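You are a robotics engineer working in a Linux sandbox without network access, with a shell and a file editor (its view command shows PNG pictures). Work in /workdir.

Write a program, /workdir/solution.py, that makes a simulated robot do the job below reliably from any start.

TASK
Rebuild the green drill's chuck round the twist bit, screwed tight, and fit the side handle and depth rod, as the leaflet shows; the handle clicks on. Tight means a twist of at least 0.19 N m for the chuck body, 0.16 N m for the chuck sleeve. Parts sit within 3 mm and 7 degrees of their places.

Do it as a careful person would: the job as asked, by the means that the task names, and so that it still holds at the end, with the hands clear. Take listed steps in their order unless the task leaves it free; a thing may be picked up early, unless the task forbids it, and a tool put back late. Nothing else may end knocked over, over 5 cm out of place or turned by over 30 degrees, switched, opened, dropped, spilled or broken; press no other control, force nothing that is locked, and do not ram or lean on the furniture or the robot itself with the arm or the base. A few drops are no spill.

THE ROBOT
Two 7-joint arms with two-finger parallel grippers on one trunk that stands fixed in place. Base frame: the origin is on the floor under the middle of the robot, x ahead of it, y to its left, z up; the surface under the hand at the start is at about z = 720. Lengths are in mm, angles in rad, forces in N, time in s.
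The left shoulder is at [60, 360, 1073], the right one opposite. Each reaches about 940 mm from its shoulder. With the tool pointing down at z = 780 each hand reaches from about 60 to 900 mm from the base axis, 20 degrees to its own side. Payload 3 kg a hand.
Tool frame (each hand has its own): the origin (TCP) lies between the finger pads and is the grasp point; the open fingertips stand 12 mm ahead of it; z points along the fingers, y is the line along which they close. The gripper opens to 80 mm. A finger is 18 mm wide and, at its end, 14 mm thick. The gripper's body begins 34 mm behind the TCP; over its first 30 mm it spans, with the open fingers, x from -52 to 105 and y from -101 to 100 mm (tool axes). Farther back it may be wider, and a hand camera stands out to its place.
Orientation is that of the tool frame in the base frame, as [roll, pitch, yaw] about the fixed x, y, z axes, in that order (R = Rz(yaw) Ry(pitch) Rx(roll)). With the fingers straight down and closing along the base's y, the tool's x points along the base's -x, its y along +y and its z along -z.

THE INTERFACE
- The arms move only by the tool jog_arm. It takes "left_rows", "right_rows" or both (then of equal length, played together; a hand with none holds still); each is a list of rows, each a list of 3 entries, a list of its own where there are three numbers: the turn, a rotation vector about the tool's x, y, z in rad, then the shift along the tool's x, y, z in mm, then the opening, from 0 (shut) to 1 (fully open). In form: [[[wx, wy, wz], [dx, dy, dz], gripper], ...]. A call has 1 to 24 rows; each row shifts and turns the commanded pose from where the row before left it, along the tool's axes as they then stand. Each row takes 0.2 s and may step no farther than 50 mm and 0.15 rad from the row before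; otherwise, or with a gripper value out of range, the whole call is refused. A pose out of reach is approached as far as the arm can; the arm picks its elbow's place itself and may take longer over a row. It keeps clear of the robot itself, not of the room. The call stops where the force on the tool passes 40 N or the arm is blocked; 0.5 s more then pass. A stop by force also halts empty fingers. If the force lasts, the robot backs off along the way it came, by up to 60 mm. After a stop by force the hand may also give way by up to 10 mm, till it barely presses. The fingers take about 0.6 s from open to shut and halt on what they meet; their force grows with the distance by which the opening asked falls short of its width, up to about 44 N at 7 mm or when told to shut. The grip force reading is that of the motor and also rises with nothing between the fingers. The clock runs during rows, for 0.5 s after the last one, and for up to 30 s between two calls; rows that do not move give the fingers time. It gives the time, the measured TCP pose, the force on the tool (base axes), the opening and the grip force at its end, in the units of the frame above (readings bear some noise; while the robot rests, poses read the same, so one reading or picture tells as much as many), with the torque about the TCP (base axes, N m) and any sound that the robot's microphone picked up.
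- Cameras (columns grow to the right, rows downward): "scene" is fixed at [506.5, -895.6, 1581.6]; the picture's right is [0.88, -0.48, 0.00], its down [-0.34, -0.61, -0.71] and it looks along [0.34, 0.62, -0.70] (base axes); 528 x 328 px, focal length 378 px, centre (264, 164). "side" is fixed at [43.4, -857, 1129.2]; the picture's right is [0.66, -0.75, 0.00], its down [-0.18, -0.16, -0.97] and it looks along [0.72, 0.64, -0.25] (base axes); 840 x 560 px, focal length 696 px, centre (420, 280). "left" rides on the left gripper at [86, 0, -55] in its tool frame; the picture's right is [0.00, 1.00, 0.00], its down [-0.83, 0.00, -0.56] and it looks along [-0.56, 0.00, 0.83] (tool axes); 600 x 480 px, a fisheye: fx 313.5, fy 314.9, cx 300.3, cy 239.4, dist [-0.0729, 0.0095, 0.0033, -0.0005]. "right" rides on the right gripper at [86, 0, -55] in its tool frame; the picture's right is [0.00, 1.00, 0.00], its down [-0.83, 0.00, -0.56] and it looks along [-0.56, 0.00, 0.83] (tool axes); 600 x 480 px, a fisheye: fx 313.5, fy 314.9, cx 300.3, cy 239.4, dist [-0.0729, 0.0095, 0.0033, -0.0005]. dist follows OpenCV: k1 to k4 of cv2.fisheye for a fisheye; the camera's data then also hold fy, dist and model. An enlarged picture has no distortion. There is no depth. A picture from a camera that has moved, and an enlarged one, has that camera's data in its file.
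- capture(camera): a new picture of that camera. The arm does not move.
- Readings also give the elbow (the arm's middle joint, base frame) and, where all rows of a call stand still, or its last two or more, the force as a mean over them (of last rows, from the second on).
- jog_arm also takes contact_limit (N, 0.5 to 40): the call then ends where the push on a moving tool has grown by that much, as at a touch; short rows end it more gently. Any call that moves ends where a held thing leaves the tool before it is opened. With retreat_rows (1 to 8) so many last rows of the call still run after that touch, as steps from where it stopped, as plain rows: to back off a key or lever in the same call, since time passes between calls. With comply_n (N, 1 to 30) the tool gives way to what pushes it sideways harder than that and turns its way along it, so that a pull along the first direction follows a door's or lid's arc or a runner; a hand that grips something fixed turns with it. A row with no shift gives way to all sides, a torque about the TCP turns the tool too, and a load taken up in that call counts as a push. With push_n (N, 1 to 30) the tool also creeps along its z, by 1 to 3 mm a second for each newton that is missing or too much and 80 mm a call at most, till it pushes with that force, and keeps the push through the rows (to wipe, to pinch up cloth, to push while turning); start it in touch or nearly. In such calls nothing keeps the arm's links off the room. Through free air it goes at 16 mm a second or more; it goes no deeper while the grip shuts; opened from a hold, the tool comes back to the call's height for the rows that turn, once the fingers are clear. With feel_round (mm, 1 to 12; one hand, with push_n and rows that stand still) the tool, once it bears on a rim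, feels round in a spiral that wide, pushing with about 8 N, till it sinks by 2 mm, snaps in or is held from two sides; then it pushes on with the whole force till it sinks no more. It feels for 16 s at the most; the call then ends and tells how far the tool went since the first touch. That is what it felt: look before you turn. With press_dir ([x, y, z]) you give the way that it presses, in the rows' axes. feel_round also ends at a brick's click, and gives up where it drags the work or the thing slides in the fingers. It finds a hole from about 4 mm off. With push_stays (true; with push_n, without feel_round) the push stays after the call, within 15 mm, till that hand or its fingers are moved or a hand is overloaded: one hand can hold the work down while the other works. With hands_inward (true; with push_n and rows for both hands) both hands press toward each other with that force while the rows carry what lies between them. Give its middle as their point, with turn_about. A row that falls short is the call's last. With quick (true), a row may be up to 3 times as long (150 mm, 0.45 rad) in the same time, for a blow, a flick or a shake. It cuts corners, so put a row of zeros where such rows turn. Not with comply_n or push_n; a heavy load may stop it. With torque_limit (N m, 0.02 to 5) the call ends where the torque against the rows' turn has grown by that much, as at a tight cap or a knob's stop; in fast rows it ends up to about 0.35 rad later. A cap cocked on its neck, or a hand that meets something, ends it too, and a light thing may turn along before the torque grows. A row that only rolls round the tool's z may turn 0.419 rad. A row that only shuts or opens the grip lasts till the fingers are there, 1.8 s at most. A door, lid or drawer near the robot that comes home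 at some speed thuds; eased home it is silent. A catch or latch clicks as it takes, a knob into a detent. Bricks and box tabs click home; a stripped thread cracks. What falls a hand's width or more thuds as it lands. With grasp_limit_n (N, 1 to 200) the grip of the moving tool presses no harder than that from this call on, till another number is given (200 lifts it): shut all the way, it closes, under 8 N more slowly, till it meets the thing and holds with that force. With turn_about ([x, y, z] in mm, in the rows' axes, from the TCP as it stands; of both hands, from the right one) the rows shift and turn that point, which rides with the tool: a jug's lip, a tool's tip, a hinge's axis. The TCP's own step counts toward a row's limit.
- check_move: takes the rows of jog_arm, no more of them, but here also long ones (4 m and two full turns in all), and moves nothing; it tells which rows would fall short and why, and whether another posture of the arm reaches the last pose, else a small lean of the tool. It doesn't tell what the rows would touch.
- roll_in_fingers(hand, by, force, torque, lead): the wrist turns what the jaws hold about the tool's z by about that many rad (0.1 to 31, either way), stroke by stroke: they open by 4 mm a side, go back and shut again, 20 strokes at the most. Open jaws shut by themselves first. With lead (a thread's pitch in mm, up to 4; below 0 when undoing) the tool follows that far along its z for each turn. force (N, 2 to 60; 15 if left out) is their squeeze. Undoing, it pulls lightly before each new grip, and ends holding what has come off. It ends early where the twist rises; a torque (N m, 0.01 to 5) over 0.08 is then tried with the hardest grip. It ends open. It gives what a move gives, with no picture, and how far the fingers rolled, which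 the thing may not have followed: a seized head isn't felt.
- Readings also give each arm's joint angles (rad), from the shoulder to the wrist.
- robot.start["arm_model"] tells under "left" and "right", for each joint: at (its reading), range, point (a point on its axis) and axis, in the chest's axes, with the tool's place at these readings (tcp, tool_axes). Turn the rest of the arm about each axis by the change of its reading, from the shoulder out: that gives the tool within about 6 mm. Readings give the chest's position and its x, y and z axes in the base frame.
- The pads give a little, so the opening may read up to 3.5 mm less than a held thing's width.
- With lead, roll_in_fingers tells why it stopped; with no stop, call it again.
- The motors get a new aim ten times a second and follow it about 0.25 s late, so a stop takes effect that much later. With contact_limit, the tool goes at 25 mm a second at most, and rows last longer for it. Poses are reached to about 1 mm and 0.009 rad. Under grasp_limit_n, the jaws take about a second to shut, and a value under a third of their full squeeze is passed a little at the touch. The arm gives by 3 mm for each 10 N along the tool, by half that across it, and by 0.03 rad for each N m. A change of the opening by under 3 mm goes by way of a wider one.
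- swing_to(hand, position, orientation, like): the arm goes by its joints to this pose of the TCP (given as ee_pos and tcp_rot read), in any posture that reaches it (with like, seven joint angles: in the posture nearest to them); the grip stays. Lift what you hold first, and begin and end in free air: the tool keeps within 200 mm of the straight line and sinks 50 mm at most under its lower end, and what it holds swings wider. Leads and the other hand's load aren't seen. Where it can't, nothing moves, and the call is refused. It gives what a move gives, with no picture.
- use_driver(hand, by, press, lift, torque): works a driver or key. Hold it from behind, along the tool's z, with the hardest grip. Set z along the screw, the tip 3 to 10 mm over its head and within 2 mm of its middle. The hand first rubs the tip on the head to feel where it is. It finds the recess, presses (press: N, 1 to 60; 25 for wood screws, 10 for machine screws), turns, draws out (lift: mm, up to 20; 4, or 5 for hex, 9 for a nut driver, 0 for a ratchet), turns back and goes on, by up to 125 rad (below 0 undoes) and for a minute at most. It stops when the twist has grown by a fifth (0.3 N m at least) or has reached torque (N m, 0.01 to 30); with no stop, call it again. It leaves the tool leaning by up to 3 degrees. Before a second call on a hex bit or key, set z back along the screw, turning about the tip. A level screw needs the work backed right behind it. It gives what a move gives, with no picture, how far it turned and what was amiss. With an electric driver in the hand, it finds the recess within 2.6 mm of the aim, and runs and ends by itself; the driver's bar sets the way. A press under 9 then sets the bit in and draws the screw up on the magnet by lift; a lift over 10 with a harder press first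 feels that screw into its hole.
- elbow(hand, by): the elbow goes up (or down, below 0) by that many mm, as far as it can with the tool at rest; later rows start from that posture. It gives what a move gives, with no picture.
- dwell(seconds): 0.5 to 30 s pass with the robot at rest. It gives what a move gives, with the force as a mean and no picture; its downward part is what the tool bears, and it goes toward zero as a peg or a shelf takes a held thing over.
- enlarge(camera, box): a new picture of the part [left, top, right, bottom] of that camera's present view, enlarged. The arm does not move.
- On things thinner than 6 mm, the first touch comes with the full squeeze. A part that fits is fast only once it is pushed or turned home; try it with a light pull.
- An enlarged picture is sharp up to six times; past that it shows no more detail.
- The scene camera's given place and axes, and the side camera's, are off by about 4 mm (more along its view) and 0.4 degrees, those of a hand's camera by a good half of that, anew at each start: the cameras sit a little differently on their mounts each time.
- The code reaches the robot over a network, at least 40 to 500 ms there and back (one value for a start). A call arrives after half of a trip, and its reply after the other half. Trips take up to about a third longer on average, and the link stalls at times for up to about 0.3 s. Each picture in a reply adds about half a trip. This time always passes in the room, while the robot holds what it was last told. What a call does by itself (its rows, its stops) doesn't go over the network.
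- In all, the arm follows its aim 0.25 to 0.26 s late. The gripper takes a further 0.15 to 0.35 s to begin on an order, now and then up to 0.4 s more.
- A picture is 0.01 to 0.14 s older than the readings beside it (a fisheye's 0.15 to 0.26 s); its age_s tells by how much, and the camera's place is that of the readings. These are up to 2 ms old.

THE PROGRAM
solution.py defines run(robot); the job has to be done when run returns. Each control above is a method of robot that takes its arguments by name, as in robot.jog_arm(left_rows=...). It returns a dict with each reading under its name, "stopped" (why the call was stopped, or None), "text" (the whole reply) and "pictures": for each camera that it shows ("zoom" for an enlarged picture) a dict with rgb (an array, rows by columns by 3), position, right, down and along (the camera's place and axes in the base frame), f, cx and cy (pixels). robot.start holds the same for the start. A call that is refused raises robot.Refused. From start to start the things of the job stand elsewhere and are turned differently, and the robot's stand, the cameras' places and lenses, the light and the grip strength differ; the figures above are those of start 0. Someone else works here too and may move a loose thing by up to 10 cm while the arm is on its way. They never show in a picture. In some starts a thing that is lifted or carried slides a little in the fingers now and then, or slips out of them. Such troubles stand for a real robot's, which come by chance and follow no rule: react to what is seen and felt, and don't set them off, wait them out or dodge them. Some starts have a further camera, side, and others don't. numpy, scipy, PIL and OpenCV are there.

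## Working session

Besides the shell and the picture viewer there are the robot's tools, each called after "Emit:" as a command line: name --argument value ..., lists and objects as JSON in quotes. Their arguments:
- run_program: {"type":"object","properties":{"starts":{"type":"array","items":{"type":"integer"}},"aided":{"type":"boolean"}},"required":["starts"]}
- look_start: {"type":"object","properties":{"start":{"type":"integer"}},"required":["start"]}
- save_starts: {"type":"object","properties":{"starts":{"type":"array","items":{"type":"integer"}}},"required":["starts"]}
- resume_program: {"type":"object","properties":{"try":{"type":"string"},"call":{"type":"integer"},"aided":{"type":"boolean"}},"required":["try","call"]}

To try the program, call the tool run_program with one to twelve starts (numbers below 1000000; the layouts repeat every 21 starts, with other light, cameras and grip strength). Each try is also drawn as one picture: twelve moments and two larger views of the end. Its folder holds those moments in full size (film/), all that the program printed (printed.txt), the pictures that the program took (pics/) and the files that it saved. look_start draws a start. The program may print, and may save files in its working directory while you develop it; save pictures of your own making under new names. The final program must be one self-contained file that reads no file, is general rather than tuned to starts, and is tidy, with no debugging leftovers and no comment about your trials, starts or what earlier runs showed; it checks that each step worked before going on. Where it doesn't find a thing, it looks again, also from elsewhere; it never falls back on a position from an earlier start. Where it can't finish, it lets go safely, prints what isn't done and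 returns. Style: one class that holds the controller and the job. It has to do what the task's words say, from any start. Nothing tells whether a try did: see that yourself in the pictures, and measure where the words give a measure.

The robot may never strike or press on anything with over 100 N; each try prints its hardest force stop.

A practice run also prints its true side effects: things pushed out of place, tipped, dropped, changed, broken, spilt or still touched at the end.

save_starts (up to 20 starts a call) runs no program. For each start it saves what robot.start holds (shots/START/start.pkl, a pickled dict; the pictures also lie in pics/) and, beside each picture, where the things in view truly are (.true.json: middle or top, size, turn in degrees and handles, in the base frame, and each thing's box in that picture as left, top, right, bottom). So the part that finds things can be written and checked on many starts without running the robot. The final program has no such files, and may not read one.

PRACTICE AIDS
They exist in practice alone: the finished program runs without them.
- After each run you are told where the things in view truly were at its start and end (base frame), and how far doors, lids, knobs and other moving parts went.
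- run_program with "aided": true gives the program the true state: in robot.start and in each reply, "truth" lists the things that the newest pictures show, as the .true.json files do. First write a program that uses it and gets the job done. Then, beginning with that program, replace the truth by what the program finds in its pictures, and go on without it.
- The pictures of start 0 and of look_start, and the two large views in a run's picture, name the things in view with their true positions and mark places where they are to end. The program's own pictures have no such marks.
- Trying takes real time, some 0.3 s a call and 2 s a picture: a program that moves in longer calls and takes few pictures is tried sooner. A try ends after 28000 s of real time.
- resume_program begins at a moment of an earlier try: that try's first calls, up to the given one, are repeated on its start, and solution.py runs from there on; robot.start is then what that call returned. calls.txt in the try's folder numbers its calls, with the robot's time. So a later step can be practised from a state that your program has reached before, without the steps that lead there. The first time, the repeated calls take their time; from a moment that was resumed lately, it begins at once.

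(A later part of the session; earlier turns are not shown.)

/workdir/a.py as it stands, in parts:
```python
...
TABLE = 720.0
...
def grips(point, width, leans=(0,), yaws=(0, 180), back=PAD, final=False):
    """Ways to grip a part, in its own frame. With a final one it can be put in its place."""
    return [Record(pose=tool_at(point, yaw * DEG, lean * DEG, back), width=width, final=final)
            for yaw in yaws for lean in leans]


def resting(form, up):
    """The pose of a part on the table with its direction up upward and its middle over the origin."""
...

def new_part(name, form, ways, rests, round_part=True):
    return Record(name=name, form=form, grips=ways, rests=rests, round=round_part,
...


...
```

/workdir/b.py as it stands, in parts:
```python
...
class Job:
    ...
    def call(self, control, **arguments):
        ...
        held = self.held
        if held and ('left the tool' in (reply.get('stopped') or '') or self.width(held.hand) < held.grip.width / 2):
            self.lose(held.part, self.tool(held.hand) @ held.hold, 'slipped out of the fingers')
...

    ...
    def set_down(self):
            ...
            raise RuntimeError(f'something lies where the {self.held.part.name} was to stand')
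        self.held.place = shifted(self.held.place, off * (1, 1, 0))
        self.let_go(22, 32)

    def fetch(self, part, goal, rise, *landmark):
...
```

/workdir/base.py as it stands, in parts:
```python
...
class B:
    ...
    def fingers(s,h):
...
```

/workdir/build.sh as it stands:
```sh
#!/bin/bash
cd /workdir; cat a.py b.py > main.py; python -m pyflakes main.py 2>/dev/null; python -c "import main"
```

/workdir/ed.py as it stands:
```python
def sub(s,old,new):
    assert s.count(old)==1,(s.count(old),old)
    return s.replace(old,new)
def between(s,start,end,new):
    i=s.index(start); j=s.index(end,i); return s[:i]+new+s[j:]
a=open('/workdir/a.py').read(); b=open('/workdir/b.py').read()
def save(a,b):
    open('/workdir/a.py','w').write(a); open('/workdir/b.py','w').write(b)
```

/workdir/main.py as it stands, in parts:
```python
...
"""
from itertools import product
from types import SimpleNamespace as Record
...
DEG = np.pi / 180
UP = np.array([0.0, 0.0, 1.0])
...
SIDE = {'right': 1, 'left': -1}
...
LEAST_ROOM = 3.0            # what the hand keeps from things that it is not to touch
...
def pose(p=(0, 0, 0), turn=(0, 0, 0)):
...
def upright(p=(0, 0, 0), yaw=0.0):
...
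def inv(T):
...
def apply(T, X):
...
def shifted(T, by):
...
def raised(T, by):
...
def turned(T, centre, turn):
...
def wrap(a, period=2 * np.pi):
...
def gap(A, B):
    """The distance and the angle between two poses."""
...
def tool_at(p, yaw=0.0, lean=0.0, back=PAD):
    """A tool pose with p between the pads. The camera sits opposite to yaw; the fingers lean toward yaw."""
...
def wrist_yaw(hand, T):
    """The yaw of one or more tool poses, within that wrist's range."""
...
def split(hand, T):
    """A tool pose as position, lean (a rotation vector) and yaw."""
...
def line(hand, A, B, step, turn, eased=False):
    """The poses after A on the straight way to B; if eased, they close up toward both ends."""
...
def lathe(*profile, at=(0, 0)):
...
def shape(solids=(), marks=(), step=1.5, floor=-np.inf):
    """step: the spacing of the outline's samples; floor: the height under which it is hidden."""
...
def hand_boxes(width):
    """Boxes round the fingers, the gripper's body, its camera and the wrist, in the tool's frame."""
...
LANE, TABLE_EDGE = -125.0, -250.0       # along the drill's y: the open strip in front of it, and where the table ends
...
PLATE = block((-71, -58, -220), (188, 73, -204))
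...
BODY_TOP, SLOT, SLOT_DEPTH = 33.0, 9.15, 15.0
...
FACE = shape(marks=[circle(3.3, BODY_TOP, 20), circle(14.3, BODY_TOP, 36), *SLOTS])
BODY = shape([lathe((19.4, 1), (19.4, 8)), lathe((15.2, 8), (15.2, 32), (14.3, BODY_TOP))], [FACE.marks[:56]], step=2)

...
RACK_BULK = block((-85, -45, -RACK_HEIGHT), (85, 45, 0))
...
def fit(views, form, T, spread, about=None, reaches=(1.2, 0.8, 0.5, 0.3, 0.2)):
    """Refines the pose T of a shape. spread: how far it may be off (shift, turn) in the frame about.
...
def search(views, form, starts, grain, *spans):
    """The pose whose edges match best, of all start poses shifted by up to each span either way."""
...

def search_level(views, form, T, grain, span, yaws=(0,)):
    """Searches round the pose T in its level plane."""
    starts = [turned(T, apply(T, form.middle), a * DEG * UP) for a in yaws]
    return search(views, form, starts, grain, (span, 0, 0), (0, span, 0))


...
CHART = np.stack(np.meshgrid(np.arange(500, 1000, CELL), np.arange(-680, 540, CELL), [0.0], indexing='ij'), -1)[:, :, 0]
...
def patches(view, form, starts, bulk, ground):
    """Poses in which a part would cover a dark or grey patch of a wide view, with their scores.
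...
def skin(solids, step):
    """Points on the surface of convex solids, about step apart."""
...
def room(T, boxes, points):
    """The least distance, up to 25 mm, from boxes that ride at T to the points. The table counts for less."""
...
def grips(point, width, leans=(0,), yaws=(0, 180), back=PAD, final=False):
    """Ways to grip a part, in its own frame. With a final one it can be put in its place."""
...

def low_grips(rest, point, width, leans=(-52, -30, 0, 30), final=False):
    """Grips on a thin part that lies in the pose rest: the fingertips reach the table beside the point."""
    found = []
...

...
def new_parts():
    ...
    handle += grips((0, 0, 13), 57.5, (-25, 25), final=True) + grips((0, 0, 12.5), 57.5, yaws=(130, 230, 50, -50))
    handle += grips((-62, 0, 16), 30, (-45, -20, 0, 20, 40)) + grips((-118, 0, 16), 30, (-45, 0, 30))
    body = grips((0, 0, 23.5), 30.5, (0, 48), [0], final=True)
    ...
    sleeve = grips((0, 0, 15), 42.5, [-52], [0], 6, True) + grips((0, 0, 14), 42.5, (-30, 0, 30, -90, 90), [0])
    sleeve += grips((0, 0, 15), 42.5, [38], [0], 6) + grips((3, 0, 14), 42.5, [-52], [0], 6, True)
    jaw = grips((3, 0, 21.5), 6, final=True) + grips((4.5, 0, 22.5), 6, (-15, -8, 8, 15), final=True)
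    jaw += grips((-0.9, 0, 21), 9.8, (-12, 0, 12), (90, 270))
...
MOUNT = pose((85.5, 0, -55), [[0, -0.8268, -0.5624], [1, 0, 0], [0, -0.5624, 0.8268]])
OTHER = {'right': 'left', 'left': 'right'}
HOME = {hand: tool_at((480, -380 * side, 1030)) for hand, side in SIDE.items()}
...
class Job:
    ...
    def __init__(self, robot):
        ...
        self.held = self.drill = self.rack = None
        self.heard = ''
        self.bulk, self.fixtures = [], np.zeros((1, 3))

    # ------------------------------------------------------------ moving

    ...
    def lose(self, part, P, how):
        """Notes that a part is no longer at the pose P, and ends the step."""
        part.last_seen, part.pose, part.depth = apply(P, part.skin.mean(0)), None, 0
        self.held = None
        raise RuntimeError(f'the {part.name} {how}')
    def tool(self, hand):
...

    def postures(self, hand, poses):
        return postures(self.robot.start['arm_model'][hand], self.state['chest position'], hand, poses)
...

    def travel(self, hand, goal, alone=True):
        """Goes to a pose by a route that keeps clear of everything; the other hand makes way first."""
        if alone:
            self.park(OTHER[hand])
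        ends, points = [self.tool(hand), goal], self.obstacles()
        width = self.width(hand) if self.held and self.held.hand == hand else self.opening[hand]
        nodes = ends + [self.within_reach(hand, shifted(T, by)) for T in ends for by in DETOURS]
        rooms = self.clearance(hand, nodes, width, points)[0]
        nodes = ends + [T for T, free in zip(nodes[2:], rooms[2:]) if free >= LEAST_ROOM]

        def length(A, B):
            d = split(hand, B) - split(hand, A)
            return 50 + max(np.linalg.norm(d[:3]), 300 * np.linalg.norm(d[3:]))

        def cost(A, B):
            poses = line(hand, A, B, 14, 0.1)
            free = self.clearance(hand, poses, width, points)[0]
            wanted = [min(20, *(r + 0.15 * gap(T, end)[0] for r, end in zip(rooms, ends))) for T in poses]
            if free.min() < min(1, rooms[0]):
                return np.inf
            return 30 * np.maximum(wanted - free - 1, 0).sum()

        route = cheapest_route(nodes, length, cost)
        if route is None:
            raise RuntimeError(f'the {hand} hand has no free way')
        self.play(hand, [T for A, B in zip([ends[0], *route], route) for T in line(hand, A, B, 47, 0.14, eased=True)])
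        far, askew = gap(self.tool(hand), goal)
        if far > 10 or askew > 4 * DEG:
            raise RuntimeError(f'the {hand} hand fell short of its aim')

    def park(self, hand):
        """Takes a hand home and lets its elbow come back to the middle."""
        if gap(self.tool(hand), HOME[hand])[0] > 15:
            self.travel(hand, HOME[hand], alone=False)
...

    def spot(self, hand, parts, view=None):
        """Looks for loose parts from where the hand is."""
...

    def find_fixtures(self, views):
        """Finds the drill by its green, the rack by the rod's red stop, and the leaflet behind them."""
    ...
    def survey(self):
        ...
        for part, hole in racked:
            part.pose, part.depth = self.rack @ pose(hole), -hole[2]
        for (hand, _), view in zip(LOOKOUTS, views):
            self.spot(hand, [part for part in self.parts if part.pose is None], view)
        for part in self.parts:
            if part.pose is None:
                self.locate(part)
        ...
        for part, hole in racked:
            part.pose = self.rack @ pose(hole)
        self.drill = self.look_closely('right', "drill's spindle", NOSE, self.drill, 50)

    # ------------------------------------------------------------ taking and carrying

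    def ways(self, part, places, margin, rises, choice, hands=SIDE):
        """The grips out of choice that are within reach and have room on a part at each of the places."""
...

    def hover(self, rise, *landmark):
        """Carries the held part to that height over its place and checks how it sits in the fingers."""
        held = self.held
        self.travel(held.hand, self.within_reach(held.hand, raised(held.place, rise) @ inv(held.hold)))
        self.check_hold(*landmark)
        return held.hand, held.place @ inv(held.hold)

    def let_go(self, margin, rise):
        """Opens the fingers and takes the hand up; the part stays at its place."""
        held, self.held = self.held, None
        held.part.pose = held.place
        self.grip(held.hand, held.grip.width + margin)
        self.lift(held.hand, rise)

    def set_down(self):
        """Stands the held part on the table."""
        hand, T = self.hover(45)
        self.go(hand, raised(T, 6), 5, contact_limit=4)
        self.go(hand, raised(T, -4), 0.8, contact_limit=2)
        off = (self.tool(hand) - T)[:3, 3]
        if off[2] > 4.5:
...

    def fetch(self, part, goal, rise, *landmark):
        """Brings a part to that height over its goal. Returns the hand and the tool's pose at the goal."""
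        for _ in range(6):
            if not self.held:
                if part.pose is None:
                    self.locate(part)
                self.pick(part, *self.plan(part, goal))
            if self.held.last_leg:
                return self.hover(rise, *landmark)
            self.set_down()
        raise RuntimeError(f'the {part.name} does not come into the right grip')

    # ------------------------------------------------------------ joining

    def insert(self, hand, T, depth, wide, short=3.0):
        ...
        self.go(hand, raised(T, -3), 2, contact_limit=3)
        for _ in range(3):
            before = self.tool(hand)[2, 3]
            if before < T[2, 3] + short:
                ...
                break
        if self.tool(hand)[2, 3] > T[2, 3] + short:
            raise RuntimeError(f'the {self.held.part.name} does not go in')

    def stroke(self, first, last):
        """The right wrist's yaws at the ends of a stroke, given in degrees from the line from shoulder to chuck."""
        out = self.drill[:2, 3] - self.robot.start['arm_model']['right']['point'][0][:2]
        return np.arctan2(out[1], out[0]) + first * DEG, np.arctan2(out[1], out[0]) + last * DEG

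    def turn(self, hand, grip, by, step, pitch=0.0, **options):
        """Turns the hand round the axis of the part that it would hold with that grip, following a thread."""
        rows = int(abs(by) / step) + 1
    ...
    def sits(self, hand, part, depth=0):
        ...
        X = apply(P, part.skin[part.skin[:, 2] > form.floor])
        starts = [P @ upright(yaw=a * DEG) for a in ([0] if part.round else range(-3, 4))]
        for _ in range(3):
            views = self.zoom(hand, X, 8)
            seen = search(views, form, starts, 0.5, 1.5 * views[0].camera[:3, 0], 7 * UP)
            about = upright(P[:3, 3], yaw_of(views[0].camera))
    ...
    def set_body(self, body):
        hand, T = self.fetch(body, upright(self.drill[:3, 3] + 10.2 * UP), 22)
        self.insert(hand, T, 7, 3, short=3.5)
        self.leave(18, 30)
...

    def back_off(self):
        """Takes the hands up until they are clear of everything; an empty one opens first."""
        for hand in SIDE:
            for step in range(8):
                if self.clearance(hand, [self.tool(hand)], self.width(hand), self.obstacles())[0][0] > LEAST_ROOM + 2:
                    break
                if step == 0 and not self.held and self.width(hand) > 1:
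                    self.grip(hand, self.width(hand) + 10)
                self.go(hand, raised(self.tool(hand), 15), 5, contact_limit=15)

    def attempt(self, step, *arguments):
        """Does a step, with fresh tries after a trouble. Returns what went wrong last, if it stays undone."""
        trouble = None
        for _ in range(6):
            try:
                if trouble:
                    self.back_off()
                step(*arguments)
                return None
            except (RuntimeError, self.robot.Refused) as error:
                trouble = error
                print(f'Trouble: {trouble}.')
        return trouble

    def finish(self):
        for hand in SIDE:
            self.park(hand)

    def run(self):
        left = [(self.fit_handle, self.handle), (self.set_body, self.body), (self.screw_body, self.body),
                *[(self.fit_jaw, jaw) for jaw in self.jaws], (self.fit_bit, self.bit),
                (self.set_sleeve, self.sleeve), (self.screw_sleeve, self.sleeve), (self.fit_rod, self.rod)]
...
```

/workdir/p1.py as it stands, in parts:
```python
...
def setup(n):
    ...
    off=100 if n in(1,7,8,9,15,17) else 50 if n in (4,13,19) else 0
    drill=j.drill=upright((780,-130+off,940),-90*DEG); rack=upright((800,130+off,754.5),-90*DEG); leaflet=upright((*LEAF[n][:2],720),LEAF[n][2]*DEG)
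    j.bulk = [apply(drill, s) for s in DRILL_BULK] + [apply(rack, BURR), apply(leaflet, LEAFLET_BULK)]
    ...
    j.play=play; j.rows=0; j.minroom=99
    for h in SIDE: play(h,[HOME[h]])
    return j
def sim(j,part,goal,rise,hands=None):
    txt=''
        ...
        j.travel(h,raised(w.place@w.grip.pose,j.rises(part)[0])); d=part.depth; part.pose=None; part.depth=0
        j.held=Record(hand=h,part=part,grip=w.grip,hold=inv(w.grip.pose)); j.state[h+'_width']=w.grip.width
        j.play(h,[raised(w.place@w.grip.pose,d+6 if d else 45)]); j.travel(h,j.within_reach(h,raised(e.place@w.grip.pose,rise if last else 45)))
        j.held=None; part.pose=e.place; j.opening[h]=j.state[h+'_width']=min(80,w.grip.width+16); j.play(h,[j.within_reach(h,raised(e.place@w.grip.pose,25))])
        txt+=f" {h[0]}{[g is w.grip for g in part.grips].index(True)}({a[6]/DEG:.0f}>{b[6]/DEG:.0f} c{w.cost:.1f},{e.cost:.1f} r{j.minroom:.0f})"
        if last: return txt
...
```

```bash
cd /workdir && cat > /tmp/e.py <<'E'
import sys; sys.path.insert(0,'/workdir')
from ed import *
a=sub(a,"BODY = shape([lathe((19.4, 1), (19.4, 8)), lathe((15.2, 8), (15.2, 32), (14.3, BODY_TOP))], [FACE.marks[:56]], step=2)",
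"BODY = shape([lathe((18.4, 0), (19.4, 1), (19.4, 8)), lathe((15.2, 8), (15.2, 32), (14.3, BODY_TOP))],\n             [FACE.marks[:56]], step=2)")
a=sub(a,"    sleeve += grips((0, 0, 15), 42.5, [38], [0], 6) + grips((3, 0, 14), 42.5, [-52], [0], 6, True)\n","    sleeve += grips((0, 0, 16), 42.5, [38], [0], 6)\n")
a=sub(a,"(-45, -20, 0, 20, 40)) + grips((-118","(-45, -20, 0, 20, 35)) + grips((-118")
a=sub(a,'''def search_level(views, form, T, grain, span, yaws=(0,)):''','''def yawed(form, T, degrees):
    """The pose T turned about the upright through the shape's middle by each of the angles."""
    return [turned(T, apply(T, form.middle), a * DEG * UP) for a in degrees]


def search_level(views, form, T, grain, span, yaws=(0,)):''')
a=sub(a,'''    starts = [turned(T, apply(T, form.middle), a * DEG * UP) for a in yaws]
    return search(views, form, starts, grain, (span, 0, 0), (0, span, 0))''','''    return search(views, form, yawed(form, T, yaws), grain, (span, 0, 0), (0, span, 0))''')
a=sub(a,'''def low_grips(''','''def headings(part, P, step):
    """The angles by which a part at the pose P can be turned to look different."""
    return [0] if part.round and abs(P[2, 2]) > 0.9 else range(0, 360, step)


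def low_grips(''')

b=sub(b,"""        self.heard = ''
        self.bulk, self.fixtures = [], np.zeros((1, 3))
""","""        self.heard = ''
        self.bulk, self.fixtures = [], np.zeros((1, 3))
        self.troubles, self.chance = [], np.random.default_rng(0)
""")
b=sub(b,"""        part.last_seen, part.pose, part.depth = apply(P, part.skin.mean(0)), None, 0
""","""        part.last_seen, part.pose, part.depth = apply(P, part.form.middle), None, 0
""")
b=sub(b,'''    def postures(self, hand, poses):''','''    def ground(self, X):
        """How far over the table a thing would lie at the points X: more on the two boards, nan past the edge."""
        height = np.where(apply(inv(self.drill), X)[..., 1] > TABLE_EDGE, 0, np.nan)
        for P, board in ((self.drill, PLATE), (self.rack, RACK_BULK)):
            at = apply(inv(P), X)[..., :2]
            height[((at > board[0, :2]) & (at < board[-1, :2])).all(-1)] = np.ptp(board[:, 2])
        return height

    def off_lane(self, P, part):
        """The shift that brings a part at the pose P over the open strip of the table."""
        return (LANE - apply(inv(self.drill) @ P, part.form.middle)[1]) * self.drill[:3, 1]

    def postures(self, hand, poses):''')
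b=between(b,"    def travel(self","        route = cheapest_route",'''    def travel(self, hand, goal, alone=True):
        """Goes to a pose by a route that keeps clear of everything; the other hand makes way first.

        A part is carried over the open table rather than over other things."""
        if alone:
            self.park(OTHER[hand])
        ends, points = [self.tool(hand), goal], self.obstacles()
        held = self.held if self.held and self.held.hand == hand else None
        width = self.width(hand) if held else self.opening[hand]
        nodes = [shifted(T, by) for T in ends for by in DETOURS]
        if held:
            nodes += [shifted(T, self.off_lane(T @ held.hold, held.part) + by * UP) for T in ends for by in (0, 45)]
        nodes = ends + [self.within_reach(hand, T) for T in nodes]
        rooms = self.clearance(hand, nodes, width, points)[0]
        nodes = ends + [T for T, free in zip(nodes[2:], rooms[2:]) if free >= LEAST_ROOM]

        def length(A, B):
            d = split(hand, B) - split(hand, A)
            plain = 50 + max(np.linalg.norm(d[:3]), 300 * np.linalg.norm(d[3:]))
            if not held:
                return plain
            aside = np.linspace(*[self.off_lane(T @ held.hold, held.part) for T in (A, B)], 9)
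            return plain * (1 + 2 * np.clip(np.linalg.norm(aside, axis=1) / 40 - 1, 0, 1).mean())

        def cost(A, B):
            poses = line(hand, A, B, 14, 0.1)
            free = self.clearance(hand, poses, width, points)[0]
            wanted = [min(20, *(r + 0.15 * gap(T, end)[0] for r, end in zip(rooms, ends))) for T in poses]
            if free.min() < min(1, rooms[0]):
                return np.inf
            return 30 * np.maximum(wanted - free - 1, 0).sum()

''')
b=between(b,"    def spot(self","    def find_fixtures",'''    def sightings(self, view, part, rests):
        """The poses in which a wide view may show a part, the likeliest first and no two at one place."""
        bulk = self.bulk + [apply(p.pose, s) for p in self.parts if p.pose is not None for s in p.form.solids]
        starts = [P for rest in rests for P in yawed(part.form, rest, headings(part, rest, 10))]
        found = patches(view, part.form, starts, bulk, self.ground(CHART))
        places = np.array([apply(P, part.form.middle)[:2] for _, P in found]).reshape(-1, 2)
        merit = np.array([score for score, _ in found])
        if part.last_seen is not None:
            merit -= np.minimum(np.linalg.norm(places - part.last_seen[:2], axis=1), 250) / 700
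        while np.isfinite(merit).any():
            best = merit.argmax()
            yield found[best][1]
            merit[np.linalg.norm(places - places[best], axis=1) < 10 + 0.3 * part.form.size] = -np.inf

    def spot(self, hand, part, view):
        """Looks for a part that stands upright in a wide view, which the hand has just taken."""
        for P in islice(self.sightings(view, part, part.rests[:1]), 3):
            P, share = self.measure(hand, part.form, P, 13, [0] if part.round else range(-8, 9, 2))
            if share > 0.6:
                part.pose = P
                return

    def near_views(self, X, margin):
        """Enlarged views of the points X from near, and from two sides if there is room."""
        place, points, options = X.mean(0), self.obstacles(), []
        tree = cKDTree(points[np.linalg.norm(points - place, axis=1) > 22])
        for hand in SIDE:
            aims = list(product(SIDE[hand] * np.arange(-90, 181, 30) * DEG, (0, 60), (65, 130, 220)))
            poses = [tool_at(apply(upright(place, yaw), (-back, 0, up)), yaw) for yaw, back, up in aims]
            poses = [self.within_reach(hand, T) for T in poses]
            for (yaw, back, up), T, free, spare in zip(aims, poses, *self.clearance(hand, poses, 80, points)):
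                sight = np.linspace(apply(T @ MOUNT, (0, 0, 0)), place, 30)
                if free > 10 and spare > 0.05 and tree.query(sight)[0].min() > 7:
                    cost = up + back + 30 * abs(yaw) + 0.2 * abs(place[1] + 360 * SIDE[hand]) + 10 / spare
                    options.append(Record(hand=hand, pose=T, yaw=yaw, cost=cost))
        views = []
        for _ in range(min(2, len(options))):
            best = min(options, key=lambda option: option.cost)
            self.opening[best.hand] = 80.0
            self.travel(best.hand, best.pose)
            views += self.zoom(best.hand, X, margin)
            for option in options:
                option.cost += 300 * max(0, 1.2 - abs(wrap(option.yaw - best.yaw))) + 100 * (option.hand != best.hand)
        return views

    def inspect(self, part, P):
        """Looks from near whether a part lies about at the pose P, in any of its ways to rest."""
        form, grain = part.form, 0.04 * part.form.size
        views = self.near_views(apply(P, part.skin), 14 + grain * 4)
        place = apply(P, form.middle)
        place[2] = np.nan_to_num(self.ground(place))
        fits = []
        for rest in part.rests if views else []:
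            rest = shifted(rest, place)
            yaws = np.array(headings(part, rest, 8))
            for group in np.array_split(yaws, min(4, len(yaws))):
                P = search_level(views, form, rest, min(grain, 2), 14, group)
                P = search_level(views, form, P, 0.5, 2.5, np.arange(-4, 5) if len(yaws) > 1 else [0])
                fits.append(fit(views, form, P, (2, 2, 0.3, 0.01, 0.01, 0.05)))
        P, share = max(fits, key=lambda entry: entry[1], default=(P, 0))
        if share > 0.65:
            part.pose = P

    def locate(self, part):
        """Looks for a part from one lookout after another, the nearest to where it was last seen first."""
        lookouts, tried = LOOKOUTS[2:] + LOOKOUTS[:2], []
        if part.last_seen is not None:
            x, y, _ = part.last_seen
            lookouts = [('right' if y < 0 else 'left', tool_at((np.clip(x - 100, 500, 620), y, 930))), *LOOKOUTS]
        for hand, T in lookouts:
            if self.clearance(hand, [T], 0, self.obstacles())[0][0] < 15:
                continue
            self.opening[hand] = 0.0
            self.travel(hand, T)
            for P in islice(self.sightings(self.picture(hand, 'capture'), part, part.rests), 2):
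                place = apply(P, part.form.middle)
                if all(np.linalg.norm(place - other) > 12 for other in tried):
                    tried.append(place)
                    self.inspect(part, P)
                if part.pose is not None:
                    return
        raise RuntimeError(f'the {part.name} is nowhere to be seen')

''')
a=sub(a,"from itertools import product","from itertools import islice, product")
b=sub(b,"""            part.pose, part.depth = self.rack @ pose(hole), -hole[2]
        for (hand, _), view in zip(LOOKOUTS, views):
            self.spot(hand, [part for part in self.parts if part.pose is None], view)
""","""            part.pose, part.depth = self.rack @ pose(hole), -hole[2]
        for ((hand, _), view), part in product(zip(LOOKOUTS, views), self.parts):
            if part.pose is None:
                self.spot(hand, part, view)
""")
b=sub(b,"""            part.pose = self.rack @ pose(hole)
        self.drill""","""            part.pose = self.rack @ pose(hole)
            part.hole = Record(pose=part.pose, depth=part.depth)
        self.drill""")
b=between(b,"    def ways(self","    def hover(",'''    def ways(self, part, places, margin, rises, choice):
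        """The grips out of choice that are within reach and have room on a part at each of the places."""
        points, found = self.obstacles(part), []
        for hand, grip in product(SIDE, choice):
            options = [(i, P @ spin) for (i, P), spin in product(enumerate(places), part.spins)]
            options = [(i, P) for i, P in options if (P @ grip.pose)[2, 2] < 0.1
                       and abs((P @ grip.pose)[2, 1]) < (0.1 if part.round else 0.35)]
            if options:
                poses = [raised(P @ grip.pose, by) for _, P in options for by in rises]
                rooms, spare = np.reshape(self.clearance(hand, poses, grip.width + margin, points), (2, len(options), -1)).min(2)
                for (i, P), T, free, slack in zip(options, poses[::len(rises)], rooms, spare):
                    if free >= LEAST_ROOM and slack > 0.02:
                        cost = 3 / free + 0.05 / slack + 0.05 * abs(wrist_yaw(hand, T)) + T[2, 2] + 1
                        cost += 0.3 * min(len(self.troubles), 3) * self.chance.random()
                        found.append(Record(hand=hand, grip=grip, key=(hand, id(grip)), index=i, place=P, cost=cost))
        return found

    def free_places(self, part, rests):
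        """Poses in which a part can be set down in front of the drill, where both hands reach it."""
        tree = cKDTree(self.obstacles(part)[:, :2])
        spots = apply(self.drill, list(product(range(-300, 150, 25), (-130, -155, -180), [0]))) * (1, 1, 0)
        merit = np.minimum(tree.query(spots[:, :2])[0], 0.5 * part.form.size + 90)
        spot = spots[np.argmax(merit - 0.2 * abs(spots[:, 1]) - 0.3 * abs(apply(inv(self.drill), spots)[:, 1] - LANE))]
        places = [shifted(P, spot) for rest in rests for P in yawed(part.form, rest, headings(part, rest, 30))]
        return [P for P in places if tree.query(apply(P, part.skin)[:, :2])[0].min() > 12
                and apply(inv(self.drill) @ P, part.skin)[:, 1].min() > TABLE_EDGE + 15]

    def plan(self, part, goal):
        """The next grip on a part, and where that grip takes it: to the goal, or to the table on the way there."""
        picks = self.ways(part, [part.pose], 22, (0, *self.rises(part)), part.grips)
        ends = self.ways(part, [goal], 10, (0, 13), [grip for grip in part.grips if grip.final])
        rests = [rest for rest in part.rests if rest[2, 2] > 0.9 or rest[2, :3] @ part.pose[2, :3] > 0.9 or part.round and abs(part.pose[2, 2]) < 0.5]
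        stops = None
        for leg in range(4 if picks else 0):
            best = {way.key: way for way in sorted(ends, key=lambda way: -way.cost)}
            pairs = [(pick, best[pick.key]) for pick in picks if pick.key in best]
            if pairs:
                return *min(pairs, key=lambda pair: pair[0].cost + pair[1].cost), leg == 0
            stops = stops or self.ways(part, self.free_places(part, rests), 22, (0, 45), part.grips)
            onward = {}
            for way in stops:
                if way.key in best:
                    onward[way.index] = min(onward.get(way.index, np.inf), way.cost + best[way.key].cost)
            ends = [Record(**{**vars(way), 'cost': way.cost + onward[way.index]}) for way in stops if way.index in onward]
        raise RuntimeError(f'the {part.name} cannot be gripped where it lies')

    @staticmethod
    def rises(part):
        """How far over its grip a hand halts before it takes a part, and how far it then lifts the part."""
        return (14, part.depth + 14) if part.depth else (32, 45)

    def take(self, part, way, end, last_leg):
        """Grips a part; a loose one is measured once more first."""
        hand, grip, rise = way.hand, way.grip, self.rises(part)[0]
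        self.opening[hand] = min(grip.width + 22, 80.0)
        self.travel(hand, raised(way.place @ grip.pose, rise))
        part.pose = way.place
        if not part.depth:
            yaws = (0, -3, 3, -6, 6)[:len(headings(part, part.pose, 1))]
            part.pose, share = self.measure(hand, part.form, way.place, 7, yaws)
            if share < 0.5:
                self.lose(part, way.place, 'is not where it was')
        T = part.pose @ grip.pose
        self.settle(hand, raised(T, rise))
        if room(T, hand_boxes(grip.width)[:1], np.zeros((1, 3))) < LEAST_ROOM + 0.4:
            self.go(hand, raised(T, 4), 5, contact_limit=5)
            self.go(hand, raised(T, -2), 0.8, contact_limit=2)
        else:
            self.go(hand, T, 5, contact_limit=5)
        if gap(self.tool(hand), T)[0] > 3 or not -4.5 < self.grip(hand, 0) - grip.width < 2:
            self.lose(part, part.pose, 'does not come between the fingers')
        hold = pose((inv(self.tool(hand)) @ T)[:3, 3] * (1, 0, 1)) @ inv(grip.pose)
        self.held = Record(hand=hand, part=part, grip=grip, hold=hold, place=end.place, last_leg=last_leg)
        self.heard, part.pose, part.depth = '', None, 0

''')
b=between(b,"    def hover(","    def let_go(",'''    def hover(self, rise, *landmark):
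        """Carries the held part to that height over its place; checks over the open table how it sits in the fingers."""
        held = self.held
        P = raised(held.place, rise)
        if not held.last_leg:
            stop = P @ inv(held.hold)
        else:
            stop = P @ inv(held.hold) if landmark else self.tool(held.hand)
            aside = self.off_lane(stop @ held.hold, held.part)
            stop = shifted(stop, aside * (np.linalg.norm(aside) > 55))
            rooms = self.clearance(held.hand, [raised(stop, by) for by in (0, 45, 130)], held.grip.width, self.obstacles())[0]
            stop = raised(stop, (0, 45, 130)[np.argmax(rooms > 6)]) if rooms.max() > 6 else P @ inv(held.hold)
        if gap(stop, self.tool(held.hand))[0] > 1:
            self.travel(held.hand, self.within_reach(held.hand, stop))
        self.check_hold(*landmark)
        if held.last_leg:
            self.travel(held.hand, self.within_reach(held.hand, P @ inv(held.hold)))
        return held.hand, held.place @ inv(held.hold)

''')
b=between(b,"    def fetch(","    # ------------------------------------------------------------ joining",'''    def fetch(self, part, goal, rise, *landmark):
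        """Brings a part to that height over its goal. Returns the hand and the tool's pose at the goal."""
        for _ in range(6):
            if not self.held:
                step, lift = 4 if part.depth else 10, self.rises(part)[1]
                self.take(part, *self.plan(part, goal))
                self.go(self.held.hand, raised(self.tool(self.held.hand), lift), step)
            if self.held.last_leg:
                return self.hover(rise, *landmark)
            self.set_down()
        raise RuntimeError(f'the {part.name} does not come into the right grip')

''')
b=between(b,"        for _ in range(3):\n            before = self.tool(hand)[2, 3]","        if self.tool(hand)[2, 3] > T[2, 3] + short:",'''        if self.tool(hand)[2, 3] > T[2, 3] + short:
            self.press(hand, 8)
        for _ in range(3):
            before = self.tool(hand)[2, 3]
            if before < T[2, 3] + short:
                return
            self.press(hand, 8, feel_round=wide)
            if self.tool(hand)[2, 3] > before - 1.5:
                break
''')
b=sub(b,"""        starts = [P @ upright(yaw=a * DEG) for a in ([0] if part.round else range(-3, 4))]""","""        starts = [P @ upright(2.5 * UP, a * DEG) for a in ([0] if part.round else range(-3, 4))]""")
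b=sub(b,"1.5 * views[0].camera[:3, 0], 7 * UP)","1.5 * views[0].camera[:3, 0], 4.5 * UP)")
b=sub(b,"""self.drill[:3, 3] + 10.2 * UP), 22)
        self.insert(hand, T, 7, 3, short=3.5)""","""self.drill[:3, 3] + 9.3 * UP), 23)
        self.insert(hand, T, 8, 3, short=4.4)""")
b=between(b,"    def back_off(","    def finish(",'''    def back_off(self):
        """Takes the hands up until they are clear of everything; an empty one opens first."""
        for hand in SIDE:
            if not self.held and gap(self.tool(hand), HOME[hand])[0] > 15:
                self.grip(hand, self.width(hand) + 10)
            for _ in range(8):
                if self.clearance(hand, [self.tool(hand)], self.width(hand), self.obstacles())[0][0] > LEAST_ROOM + 2:
                    break
                self.go(hand, raised(self.tool(hand), 15), 5, contact_limit=15)

    def attempt(self, step, *parts):
        """Does a step, with fresh tries after a trouble. Returns what went wrong last, if it stays undone."""
        self.troubles = []
        for _ in range(16):
            try:
                if self.troubles:
                    self.back_off()
                for part in parts:
                    if part.pose is None and not self.held:
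                        self.locate(part)
                step(*parts)
                return None
            except (RuntimeError, self.robot.Refused) as error:
                trouble = str(error)
                print(f'Trouble: {trouble}.')
                self.troubles.append(trouble)
                if 'slipped' not in trouble and self.troubles.count(trouble) == 4:
                    break
        return trouble

''')
save(a,b)
E
python /tmp/e.py && ./build.sh && grep -n "pick\|spot" main.py dev.py p1.py | head -20
```

```text
main.py:863:    def spot(self, hand, part, view):
main.py:983:                self.spot(hand, part, view)
main.py:1015:        spots = apply(self.drill, list(product(range(-300, 150, 25), (-130, -155, -180), [0]))) * (1, 1, 0)
main.py:1016:        merit = np.minimum(tree.query(spots[:, :2])[0], 0.5 * part.form.size + 90)
main.py:1017:        spot = spots[np.argmax(merit - 0.2 * abs(spots[:, 1]) - 0.3 * abs(apply(inv(self.drill), spots)[:, 1] - LANE))]
main.py:1018:        places = [shifted(P, spot) for rest in rests for P in yawed(part.form, rest, headings(part, rest, 30))]
main.py:1024:        picks = self.ways(part, [part.pose], 22, (0, *self.rises(part)), part.grips)
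main.py:1028:        for leg in range(4 if picks else 0):
main.py:1030:            pairs = [(pick, best[pick.key]) for pick in picks if pick.key in best]
dev.py:2:import pickle, os, time, sys, glob, traceback, shutil, builtins, numpy as np, cv2
dev.py:13:def load(run,n): return dec(pickle.load(open(f'/workdir/runs/{run}/rec/{n:04d}.pkl','rb'))[2])
dev.py:14:def views(run): return pickle.load(open(f'/workdir/runs/{run}/views.pkl','rb'))
dev.py:24:        s.start=pickle.load(open(f'{s.src}/rec/start.pkl','rb')) if src else robot.start
dev.py:25:        if save: os.makedirs('rec',exist_ok=True); pickle.dump(s.start,open('rec/start.pkl','wb'))
dev.py:32:                n0,k0,r=pickle.load(open(fn,'rb'))
dev.py:41:                    pickle.dump((name,kw,c),open(f'rec/{s.n:04d}.pkl','wb'))
dev.py:97:        if pics: pickle.dump(rec.views,open('views.pkl','wb'))
p1.py:2:import pickle,json,glob,time,sys
p1.py:6:    st=pickle.load(open(f'shots/{n}/start.pkl','rb')); j=Job(Record(start=st))
```

```bash
cd /workdir && python - <<'E'
s=open('p1.py').read()
s=s.replace("rack=upright((800,130+off,754.5),-90*DEG)","rack=j.rack=upright((800,130+off,754),-90*DEG)")
s=s.replace("    for h in SIDE: play(h,[HOME[h]])\n    return j","    for h in SIDE: play(h,[HOME[h]])\n    j.check_hold=lambda *a: None\n    return j")
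s=s.replace("j.held=Record(hand=h,part=part,grip=w.grip,hold=inv(w.grip.pose))","j.held=Record(hand=h,part=part,grip=w.grip,hold=inv(w.grip.pose),place=e.place,last_leg=last)")
s=s.replace("j.play(h,[raised(w.place@w.grip.pose,d+6 if d else 45)]); j.travel(h,j.within_reach(h,raised(e.place@w.grip.pose,rise if last else 45)))","j.play(h,[raised(w.place@w.grip.pose,d+14 if d else 45)]); j.hover(rise if last else 45,*([1] if part in (j.bit,j.rod) else []))")
s=s.replace("part in (j.bit,j.rod)","part is j.bit or part is j.rod")
open('p1.py','w').write(s)
E
cat > p3.py <<'E'
# offline planner test with dropped parts
from p1 import *
rng=np.random.default_rng(int(sys.argv[1]))
for n in map(int,sys.argv[2:]):
    j=setup(n); D=j.drill; B=upright(D[:3,3]+3.85*UP,n*17*DEG)
    goals=[(D@pose((0,0,-22)),52),(raised(B,6),22),*[(B@upright(yaw=k*120*DEG)@pose((SLOT,0,24)),36) for k in range(3)],(raised(B,18),46),(raised(B,16),104),(D@pose((LUG,0,-22+RING_TOP-30)),45)]
    for part,(g,r) in zip(j.parts,goals):
        for _ in range(50):
            k=rng.integers(min(1,len(part.rests)-1),len(part.rests)); yaw=rng.uniform(-180,180); at=np.r_[rng.normal(655,35),D[1,3]+rng.uniform(-100,250),0]
            P=shifted(yawed(part.form,part.rests[k],[yaw])[0],at)
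            if cKDTree(j.obstacles(part)[:,:2]).query(apply(P,part.skin)[:,:2])[0].min()>2: break
        part.pose,part.depth=P,0; t0=time.time()
        try: txt=sim(j,part,g,r)
        except RuntimeError as e: txt='FAIL '+str(e); j.held=None; [j.play(h,[HOME[h]]) for h in SIDE]
        print(n,part.name,'rest',k,at[:2].round(),'yaw%.0f'%yaw,f'{time.time()-t0:.0f}s',txt,flush=True)
        part.pose=B if part is j.body else raised(g,-6) if 'jaw' in part.name else g
E
(timeout 550 python p3.py 1 0 1 > tmp/p3a.txt 2>&1 &) ; timeout 550 python p1.py 0 1 3 4 2>&1 | cut -c1-700; sleep 5; cat tmp/p3a.txt
```

```text
0 80s rows720 handle r1(26>70 c0.7,0.6 r13) | body r0(-0>-0 c0.4,0.2 r11) | jaw l0(-90>0 c0.6,1.6 r11) r4(-0>-0 c0.4,0.8 r11) | jaw l12(0>-90 c0.6,1.8 r10) r8(-0>-60 c0.4,0.8 r11) | jaw l12(0>-90 c0.6,1.8 r7) r8(-0>60 c0.4,0.8 r11) | bit l0(-60>-20 c0.4,0.4 r8) | sleeve r0(70>-80 c1.1,0.8 r10) | rod l2(-60>10 c0.6,0.9 r9)
1 85s rows632 handle l4(16>-90 c1.0,0.7 r12) | body r0(-0>-3 c0.4,0.4 r11) | jaw l5(-90>17 c0.7,1.2 r10) | jaw l12(0>-90 c0.6,1.8 r10) l8(0>-43 c0.4,0.8 r11) | jaw l12(0>-90 c0.6,1.8 r7) r8(-0>77 c0.4,0.8 r11) | bit l0(-60>-3 c0.4,0.4 r8) | sleeve r0(-80>-83 c1.1,0.8 r10) | rod l3(-60>20 c0.4,0.6 r8)
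3 88s rows726 handle r2(-38>110 c0.9,0.6 r13) | body r0(-0>1 c0.4,0.2 r11) | jaw l0(-90>0 c0.6,1.7 r11) r4(-0>51 c0.4,0.8 r11) | jaw l12(0>-90 c0.6,1.7 r10) r8(-0>-9 c0.4,0.7 r11) | jaw l12(0>-90 c0.6,1.8 r7) r8(-0>111 c0.4,0.8 r11) | bit l0(-60>-19 c0.4,0.4 r8) | sleeve r0(-80>-79 c1.1,0.8 r10) | rod l2(-60>10 c0.6,0.9 r9)
4 81s rows664 handle l22(-56>-120 c0.6,2.0 r14) r1(40>70 c0.7,0.6 r13) | body r0(60>-2 c0.4,0.3 r11) | jaw l0(-90>0 c0.6,1.7 r11) r4(-0>68 c0.4,0.9 r11) | jaw l12(0>-90 c0.6,1.7 r10) r8(-0>8 c0.4,0.7 r11) | jaw l12(0>-90 c0.6,1.9 r7) r7(-0>128 c0.4,0.9 r11) | bit l0(-60>-2 c0.4,0.4 r8) | FAIL the chuck sleeve cannot be gripped where it lies | rod l3(-60>10 c0.4,0.8 r6)
0 side handle rest 0 [656. -42.] yaw-170 3s  r1(-10>70 c0.7,0.6 r13)
0 chuck body rest 1 [ 649. -124.] yaw-61 1s FAIL the chuck body cannot be gripped where it lies
0 chuck jaw rest 1 [ 645. -159.] yaw-132 28s  r22(48>30 c1.1,5.0 r13) l16(-150>-90 c1.5,2.5 r10) r4(-0>-0 c0.4,0.8 r11)
0 chuck jaw rest 2 [ 655. -132.] yaw-86 1s FAIL the chuck jaw cannot be gripped where it lies
0 chuck jaw rest 2 [560.  24.] yaw173 26s  r30(-7>30 c1.0,5.0 r13) l24(-150>-90 c1.5,2.4 r11) r8(-0>60 c0.4,0.8 r12)
/workdir/main.py:1083: UserWarning: Gimbal lock detected. Setting third angle to zero since it is not possible to uniquely determine all angles.
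  self.travel(held.hand, self.within_reach(held.hand, stop))
/workdir/main.py:1086: UserWarning: Gimbal lock detected. Setting third angle to zero since it is not possible to uniquely determine all angles.
  self.travel(held.hand, self.within_reach(held.hand, P @ inv(held.hold)))
/workdir/p3.py:13: UserWarning: Gimbal lock detected. Setting third angle to zero since it is not possible to uniquely determine all angles.
  try: txt=sim(j,part,g,r)
0 twist bit rest 0 [ 640. -174.] yaw15 7s  r5(15>50 c1.0,1.3 r8)
0 chuck sleeve rest 1 [ 651. -189.] yaw169 4s  l0(-11>-180 c0.9,0.9 r8)
0 depth rod rest 0 [642. -15.] yaw44 11s  r5(44>80 c1.1,1.2 r8)
1 side handle rest 0 [661.  94.] yaw-15 6s  r0(165>90 c0.9,0.6 r13)
1 chuck body rest 1 [631. -39.] yaw127 5s  r1(127>-3 c1.2,0.6 r10)
1 chuck jaw rest 2 [652.  49.] yaw122 20s  r24(122>60 c1.5,2.7 r11) r4(-30>17 c0.5,0.9 r11)
1 chuck jaw rest 4 [676. 109.] yaw-127 21s  r47(53>120 c1.2,2.6 r8) l8(-60>-43 c0.5,0.8 r12)
1 chuck jaw rest 4 [626. 151.] yaw103 20s  l47(-77>-120 c1.2,2.6 r8) r8(60>77 c0.5,0.8 r12)
1 twist bit rest 0 [686. 169.] yaw-111 7s  l3(-111>-3 c1.5,0.4 r8)
1 chuck sleeve rest 1 [654.  35.] yaw130 3s  l0(-50>87 c1.0,0.8 r10)
1 depth rod rest 0 [657.  96.] yaw-81 13s  l5(-81>40 c1.1,1.7 r3)
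```

```bash
cd /workdir && cat > /tmp/e.py <<'E'
import sys; sys.path.insert(0,'/workdir')
from ed import *
a=sub(a,"width=width, final=final)\n            for yaw","width=width, final=final, rough=False)\n            for yaw")
a=between(a,"def low_grips(","def new_part(",'''def tips_at(p, yaw, lean):
    """A tool pose with the fingertips' lowest edge just over the point p."""
    T = tool_at((0, 0, 0), yaw * DEG, lean * DEG)
    return shifted(T, p + 0.3 * UP - apply(T, (8.5 * np.sign(lean), 0, 12.3)))


def low_grips(rest, point, width, final=False):
    """Grips on a thin part that lies in the pose rest: the fingertips reach the table beside the point."""
    poses = [inv(rest) @ tips_at((*apply(rest, point)[:2], TABLE), yaw, lean)
             for yaw in (0, 180) for lean in (-52, -30, 0, 30)]
    return [Record(pose=T, width=width, final=final and T[2, 2] < 0.1, rough=False) for T in poses]


def rough_grips(part):
    """Grips from all sides on a part as it lies. It may turn between the fingers as they shut."""
    X, found = apply(part.pose, part.skin), []
    along = np.eye(3)[np.ptp(part.skin, axis=0).argmax()] * part.form.size
    for share, yaw, lean in product((0, -0.3, 0.3) if part.form.size > 60 else [0], range(0, 360, 20), (-50, -25, 0, 30)):
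        point = apply(part.pose, part.form.middle + share * along)
        T = max(tips_at((*point[:2], X[:, 2].min()), yaw, lean), tool_at(point, yaw * DEG, lean * DEG), key=lambda T: T[2, 3])
        between = apply(inv(T), X)
        width = 2 * abs(between[abs(between[:, 0]) < 14, 1]).max()
        if width < 66:
            found.append(Record(pose=inv(part.pose) @ T, width=width, final=False, rough=True))
    return found


''')
b=sub(b,"self.width(held.hand) < held.grip.width / 2):","self.width(held.hand) < 2.5):")
b=between(b,"    def ways(self","    @staticmethod",'''    def ways(self, part, places, margin, rises, choice):
        """The grips out of choice that are within reach and have room on a part at each of the places."""
        points, found = self.obstacles(part), []
        for hand, grip in product(SIDE, choice):
            options = [(i, P @ spin) for (i, P), spin in product(enumerate(places), part.spins[:1 if grip.rough else None])]
            options = [(i, P) for i, P in options if (P @ grip.pose)[2, 2] < 0.1
                       and abs((P @ grip.pose)[2, 1]) < (0.1 if part.round else 0.35)]
            if options:
                poses = [raised(P @ grip.pose, by) for _, P in options for by in rises]
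                rooms, spare = np.reshape(self.clearance(hand, poses, grip.width + margin, points), (2, len(options), -1)).min(2)
                for (i, P), T, free, slack in zip(options, poses[::len(rises)], rooms, spare):
                    if free >= LEAST_ROOM and slack > 0.02:
                        cost = 3 / free + 0.05 / slack + 0.05 * abs(wrist_yaw(hand, T)) + T[2, 2] + 1
                        cost += 0.3 * min(len(self.troubles), 3) * self.chance.random() + grip.rough * grip.width / 50
                        found.append(Record(hand=hand, grip=grip, key=(hand, id(grip)), index=i, place=P, cost=cost))
        return found

    def free_places(self, part, rests):
        """Poses in which a part can be set down in front of the drill, where both hands reach it."""
        tree = cKDTree(self.obstacles(part)[:, :2])
        spots = apply(self.drill, list(product(range(-300, 150, 25), (-130, -155, -180), [0]))) * (1, 1, 0)
        merit = np.minimum(tree.query(spots[:, :2])[0], 0.5 * part.form.size + 90)
        spot = spots[np.argmax(merit - 0.2 * abs(spots[:, 1]) - 0.3 * abs(apply(inv(self.drill), spots)[:, 1] - LANE))]
        places = [shifted(P, spot) for rest in rests for P in yawed(part.form, rest, headings(part, rest, 30))]
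        return [P for P in places if tree.query(apply(P, part.skin)[:, :2])[0].min() > 12
                and apply(inv(self.drill) @ P, part.skin)[:, 1].min() > TABLE_EDGE + 15]

    def plan(self, part, goal):
        """The next grip on a part, and where that grip takes it: to the goal, or to the table on the way there."""
        rises = (0, *self.rises(part))
        picks = self.ways(part, [part.pose], 22, rises, part.grips)
        ends = self.ways(part, [goal], 10, (0, 13), [grip for grip in part.grips if grip.final])
        as_it_lies = resting(part.form, part.pose[2, :3])
        rests = part.rests[:1] * (part.rests[0][2, 2] > 0.9) + [as_it_lies] * (part.pose[2, 2] < 0.9)
        stops = None
        for leg in range(4 if picks else 0):
            best = {way.key: way for way in sorted(ends, key=lambda way: -way.cost)}
            pairs = [(pick, best[pick.key]) for pick in picks if pick.key in best]
            if pairs:
                return *min(pairs, key=lambda pair: pair[0].cost + pair[1].cost), leg == 0
            stops = stops or self.ways(part, self.free_places(part, rests), 22, (0, 45), part.grips)
            onward = {}
            for way in stops:
                if way.key in best:
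                    onward[way.index] = min(onward.get(way.index, np.inf), way.cost + best[way.key].cost)
            ends = [Record(**{**vars(way), 'cost': way.cost + onward[way.index]}) for way in stops if way.index in onward]
        places = self.free_places(part, [as_it_lies])
        for pick in sorted(self.ways(part, [part.pose], 14, rises, rough_grips(part)), key=lambda way: way.cost):
            ends = [end for end in self.ways(part, places, 14, (2, 45), [pick.grip]) if end.hand == pick.hand]
            if ends:
                return pick, min(ends, key=lambda end: end.cost), False
        raise RuntimeError(f'the {part.name} cannot be gripped where it lies')

''')
b=sub(b,"        self.opening[hand] = min(grip.width + 22, 80.0)\n","        self.opening[hand] = min(grip.width + (14 if grip.rough else 22), 80.0)\n")
b=sub(b,"        if gap(self.tool(hand), T)[0] > 3 or not -4.5 < self.grip(hand, 0) - grip.width < 2:","        least = 3 if grip.rough else max(3, grip.width - 4.5)\n        if gap(self.tool(hand), T)[0] > 3 or not least < self.grip(hand, 0) < grip.width + 2:")
b=sub(b,"        self.check_hold(*landmark)\n        if held.last_leg:","        if not held.grip.rough:\n            self.check_hold(*landmark)\n        if held.last_leg:")
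b=sub(b,"""        self.held.place = shifted(self.held.place, off * (1, 1, 0))
        self.let_go(22, 32)
""","""        held = self.held
        held.place = shifted(held.place, off * (1, 1, 0))
        self.let_go(14 if held.grip.rough else 22, 32)
        if held.grip.rough:
            self.lose(held.part, held.place, 'had to be moved into the open')
""")
save(a,b)
E
python /tmp/e.py && ./build.sh && (timeout 550 python p3.py 2 4 7 2>/dev/null > tmp/p3b.txt &) ; sed -i 's/\[g is w.grip for g in part.grips\].index(True)/([g is w.grip for g in part.grips]+[True]).index(True)/' p1.py dev.py; timeout 550 python p3.py 1 0 2 2>/dev/null; sleep 20; cat tmp/p3b.txt
```

```text
(no output)
```

```bash
cd /workdir && timeout 100 python p3.py 1 0 2>&1 | tail
```

```text
  File "/workdir/p3.py", line 13, in <module>
    try: txt=sim(j,part,g,r)
             ~~~^^^^^^^^^^^^
  File "/workdir/p1.py", line 27, in sim
    w,e,last=j.plan(part,goal); h=w.hand
             ~~~~~~^^^^^^^^^^^
  File "/workdir/main.py", line 1044, in plan
    rests = part.rests[:1] * (part.rests[0][2, 2] > 0.9) + [as_it_lies] * (part.pose[2, 2] < 0.9)
            ~~~~~~~~~~~~~~~^~~~~~~~~~~~~~~~~~~~~~~~~~~~~
TypeError: can't multiply sequence by non-int of type 'numpy.bool'
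```

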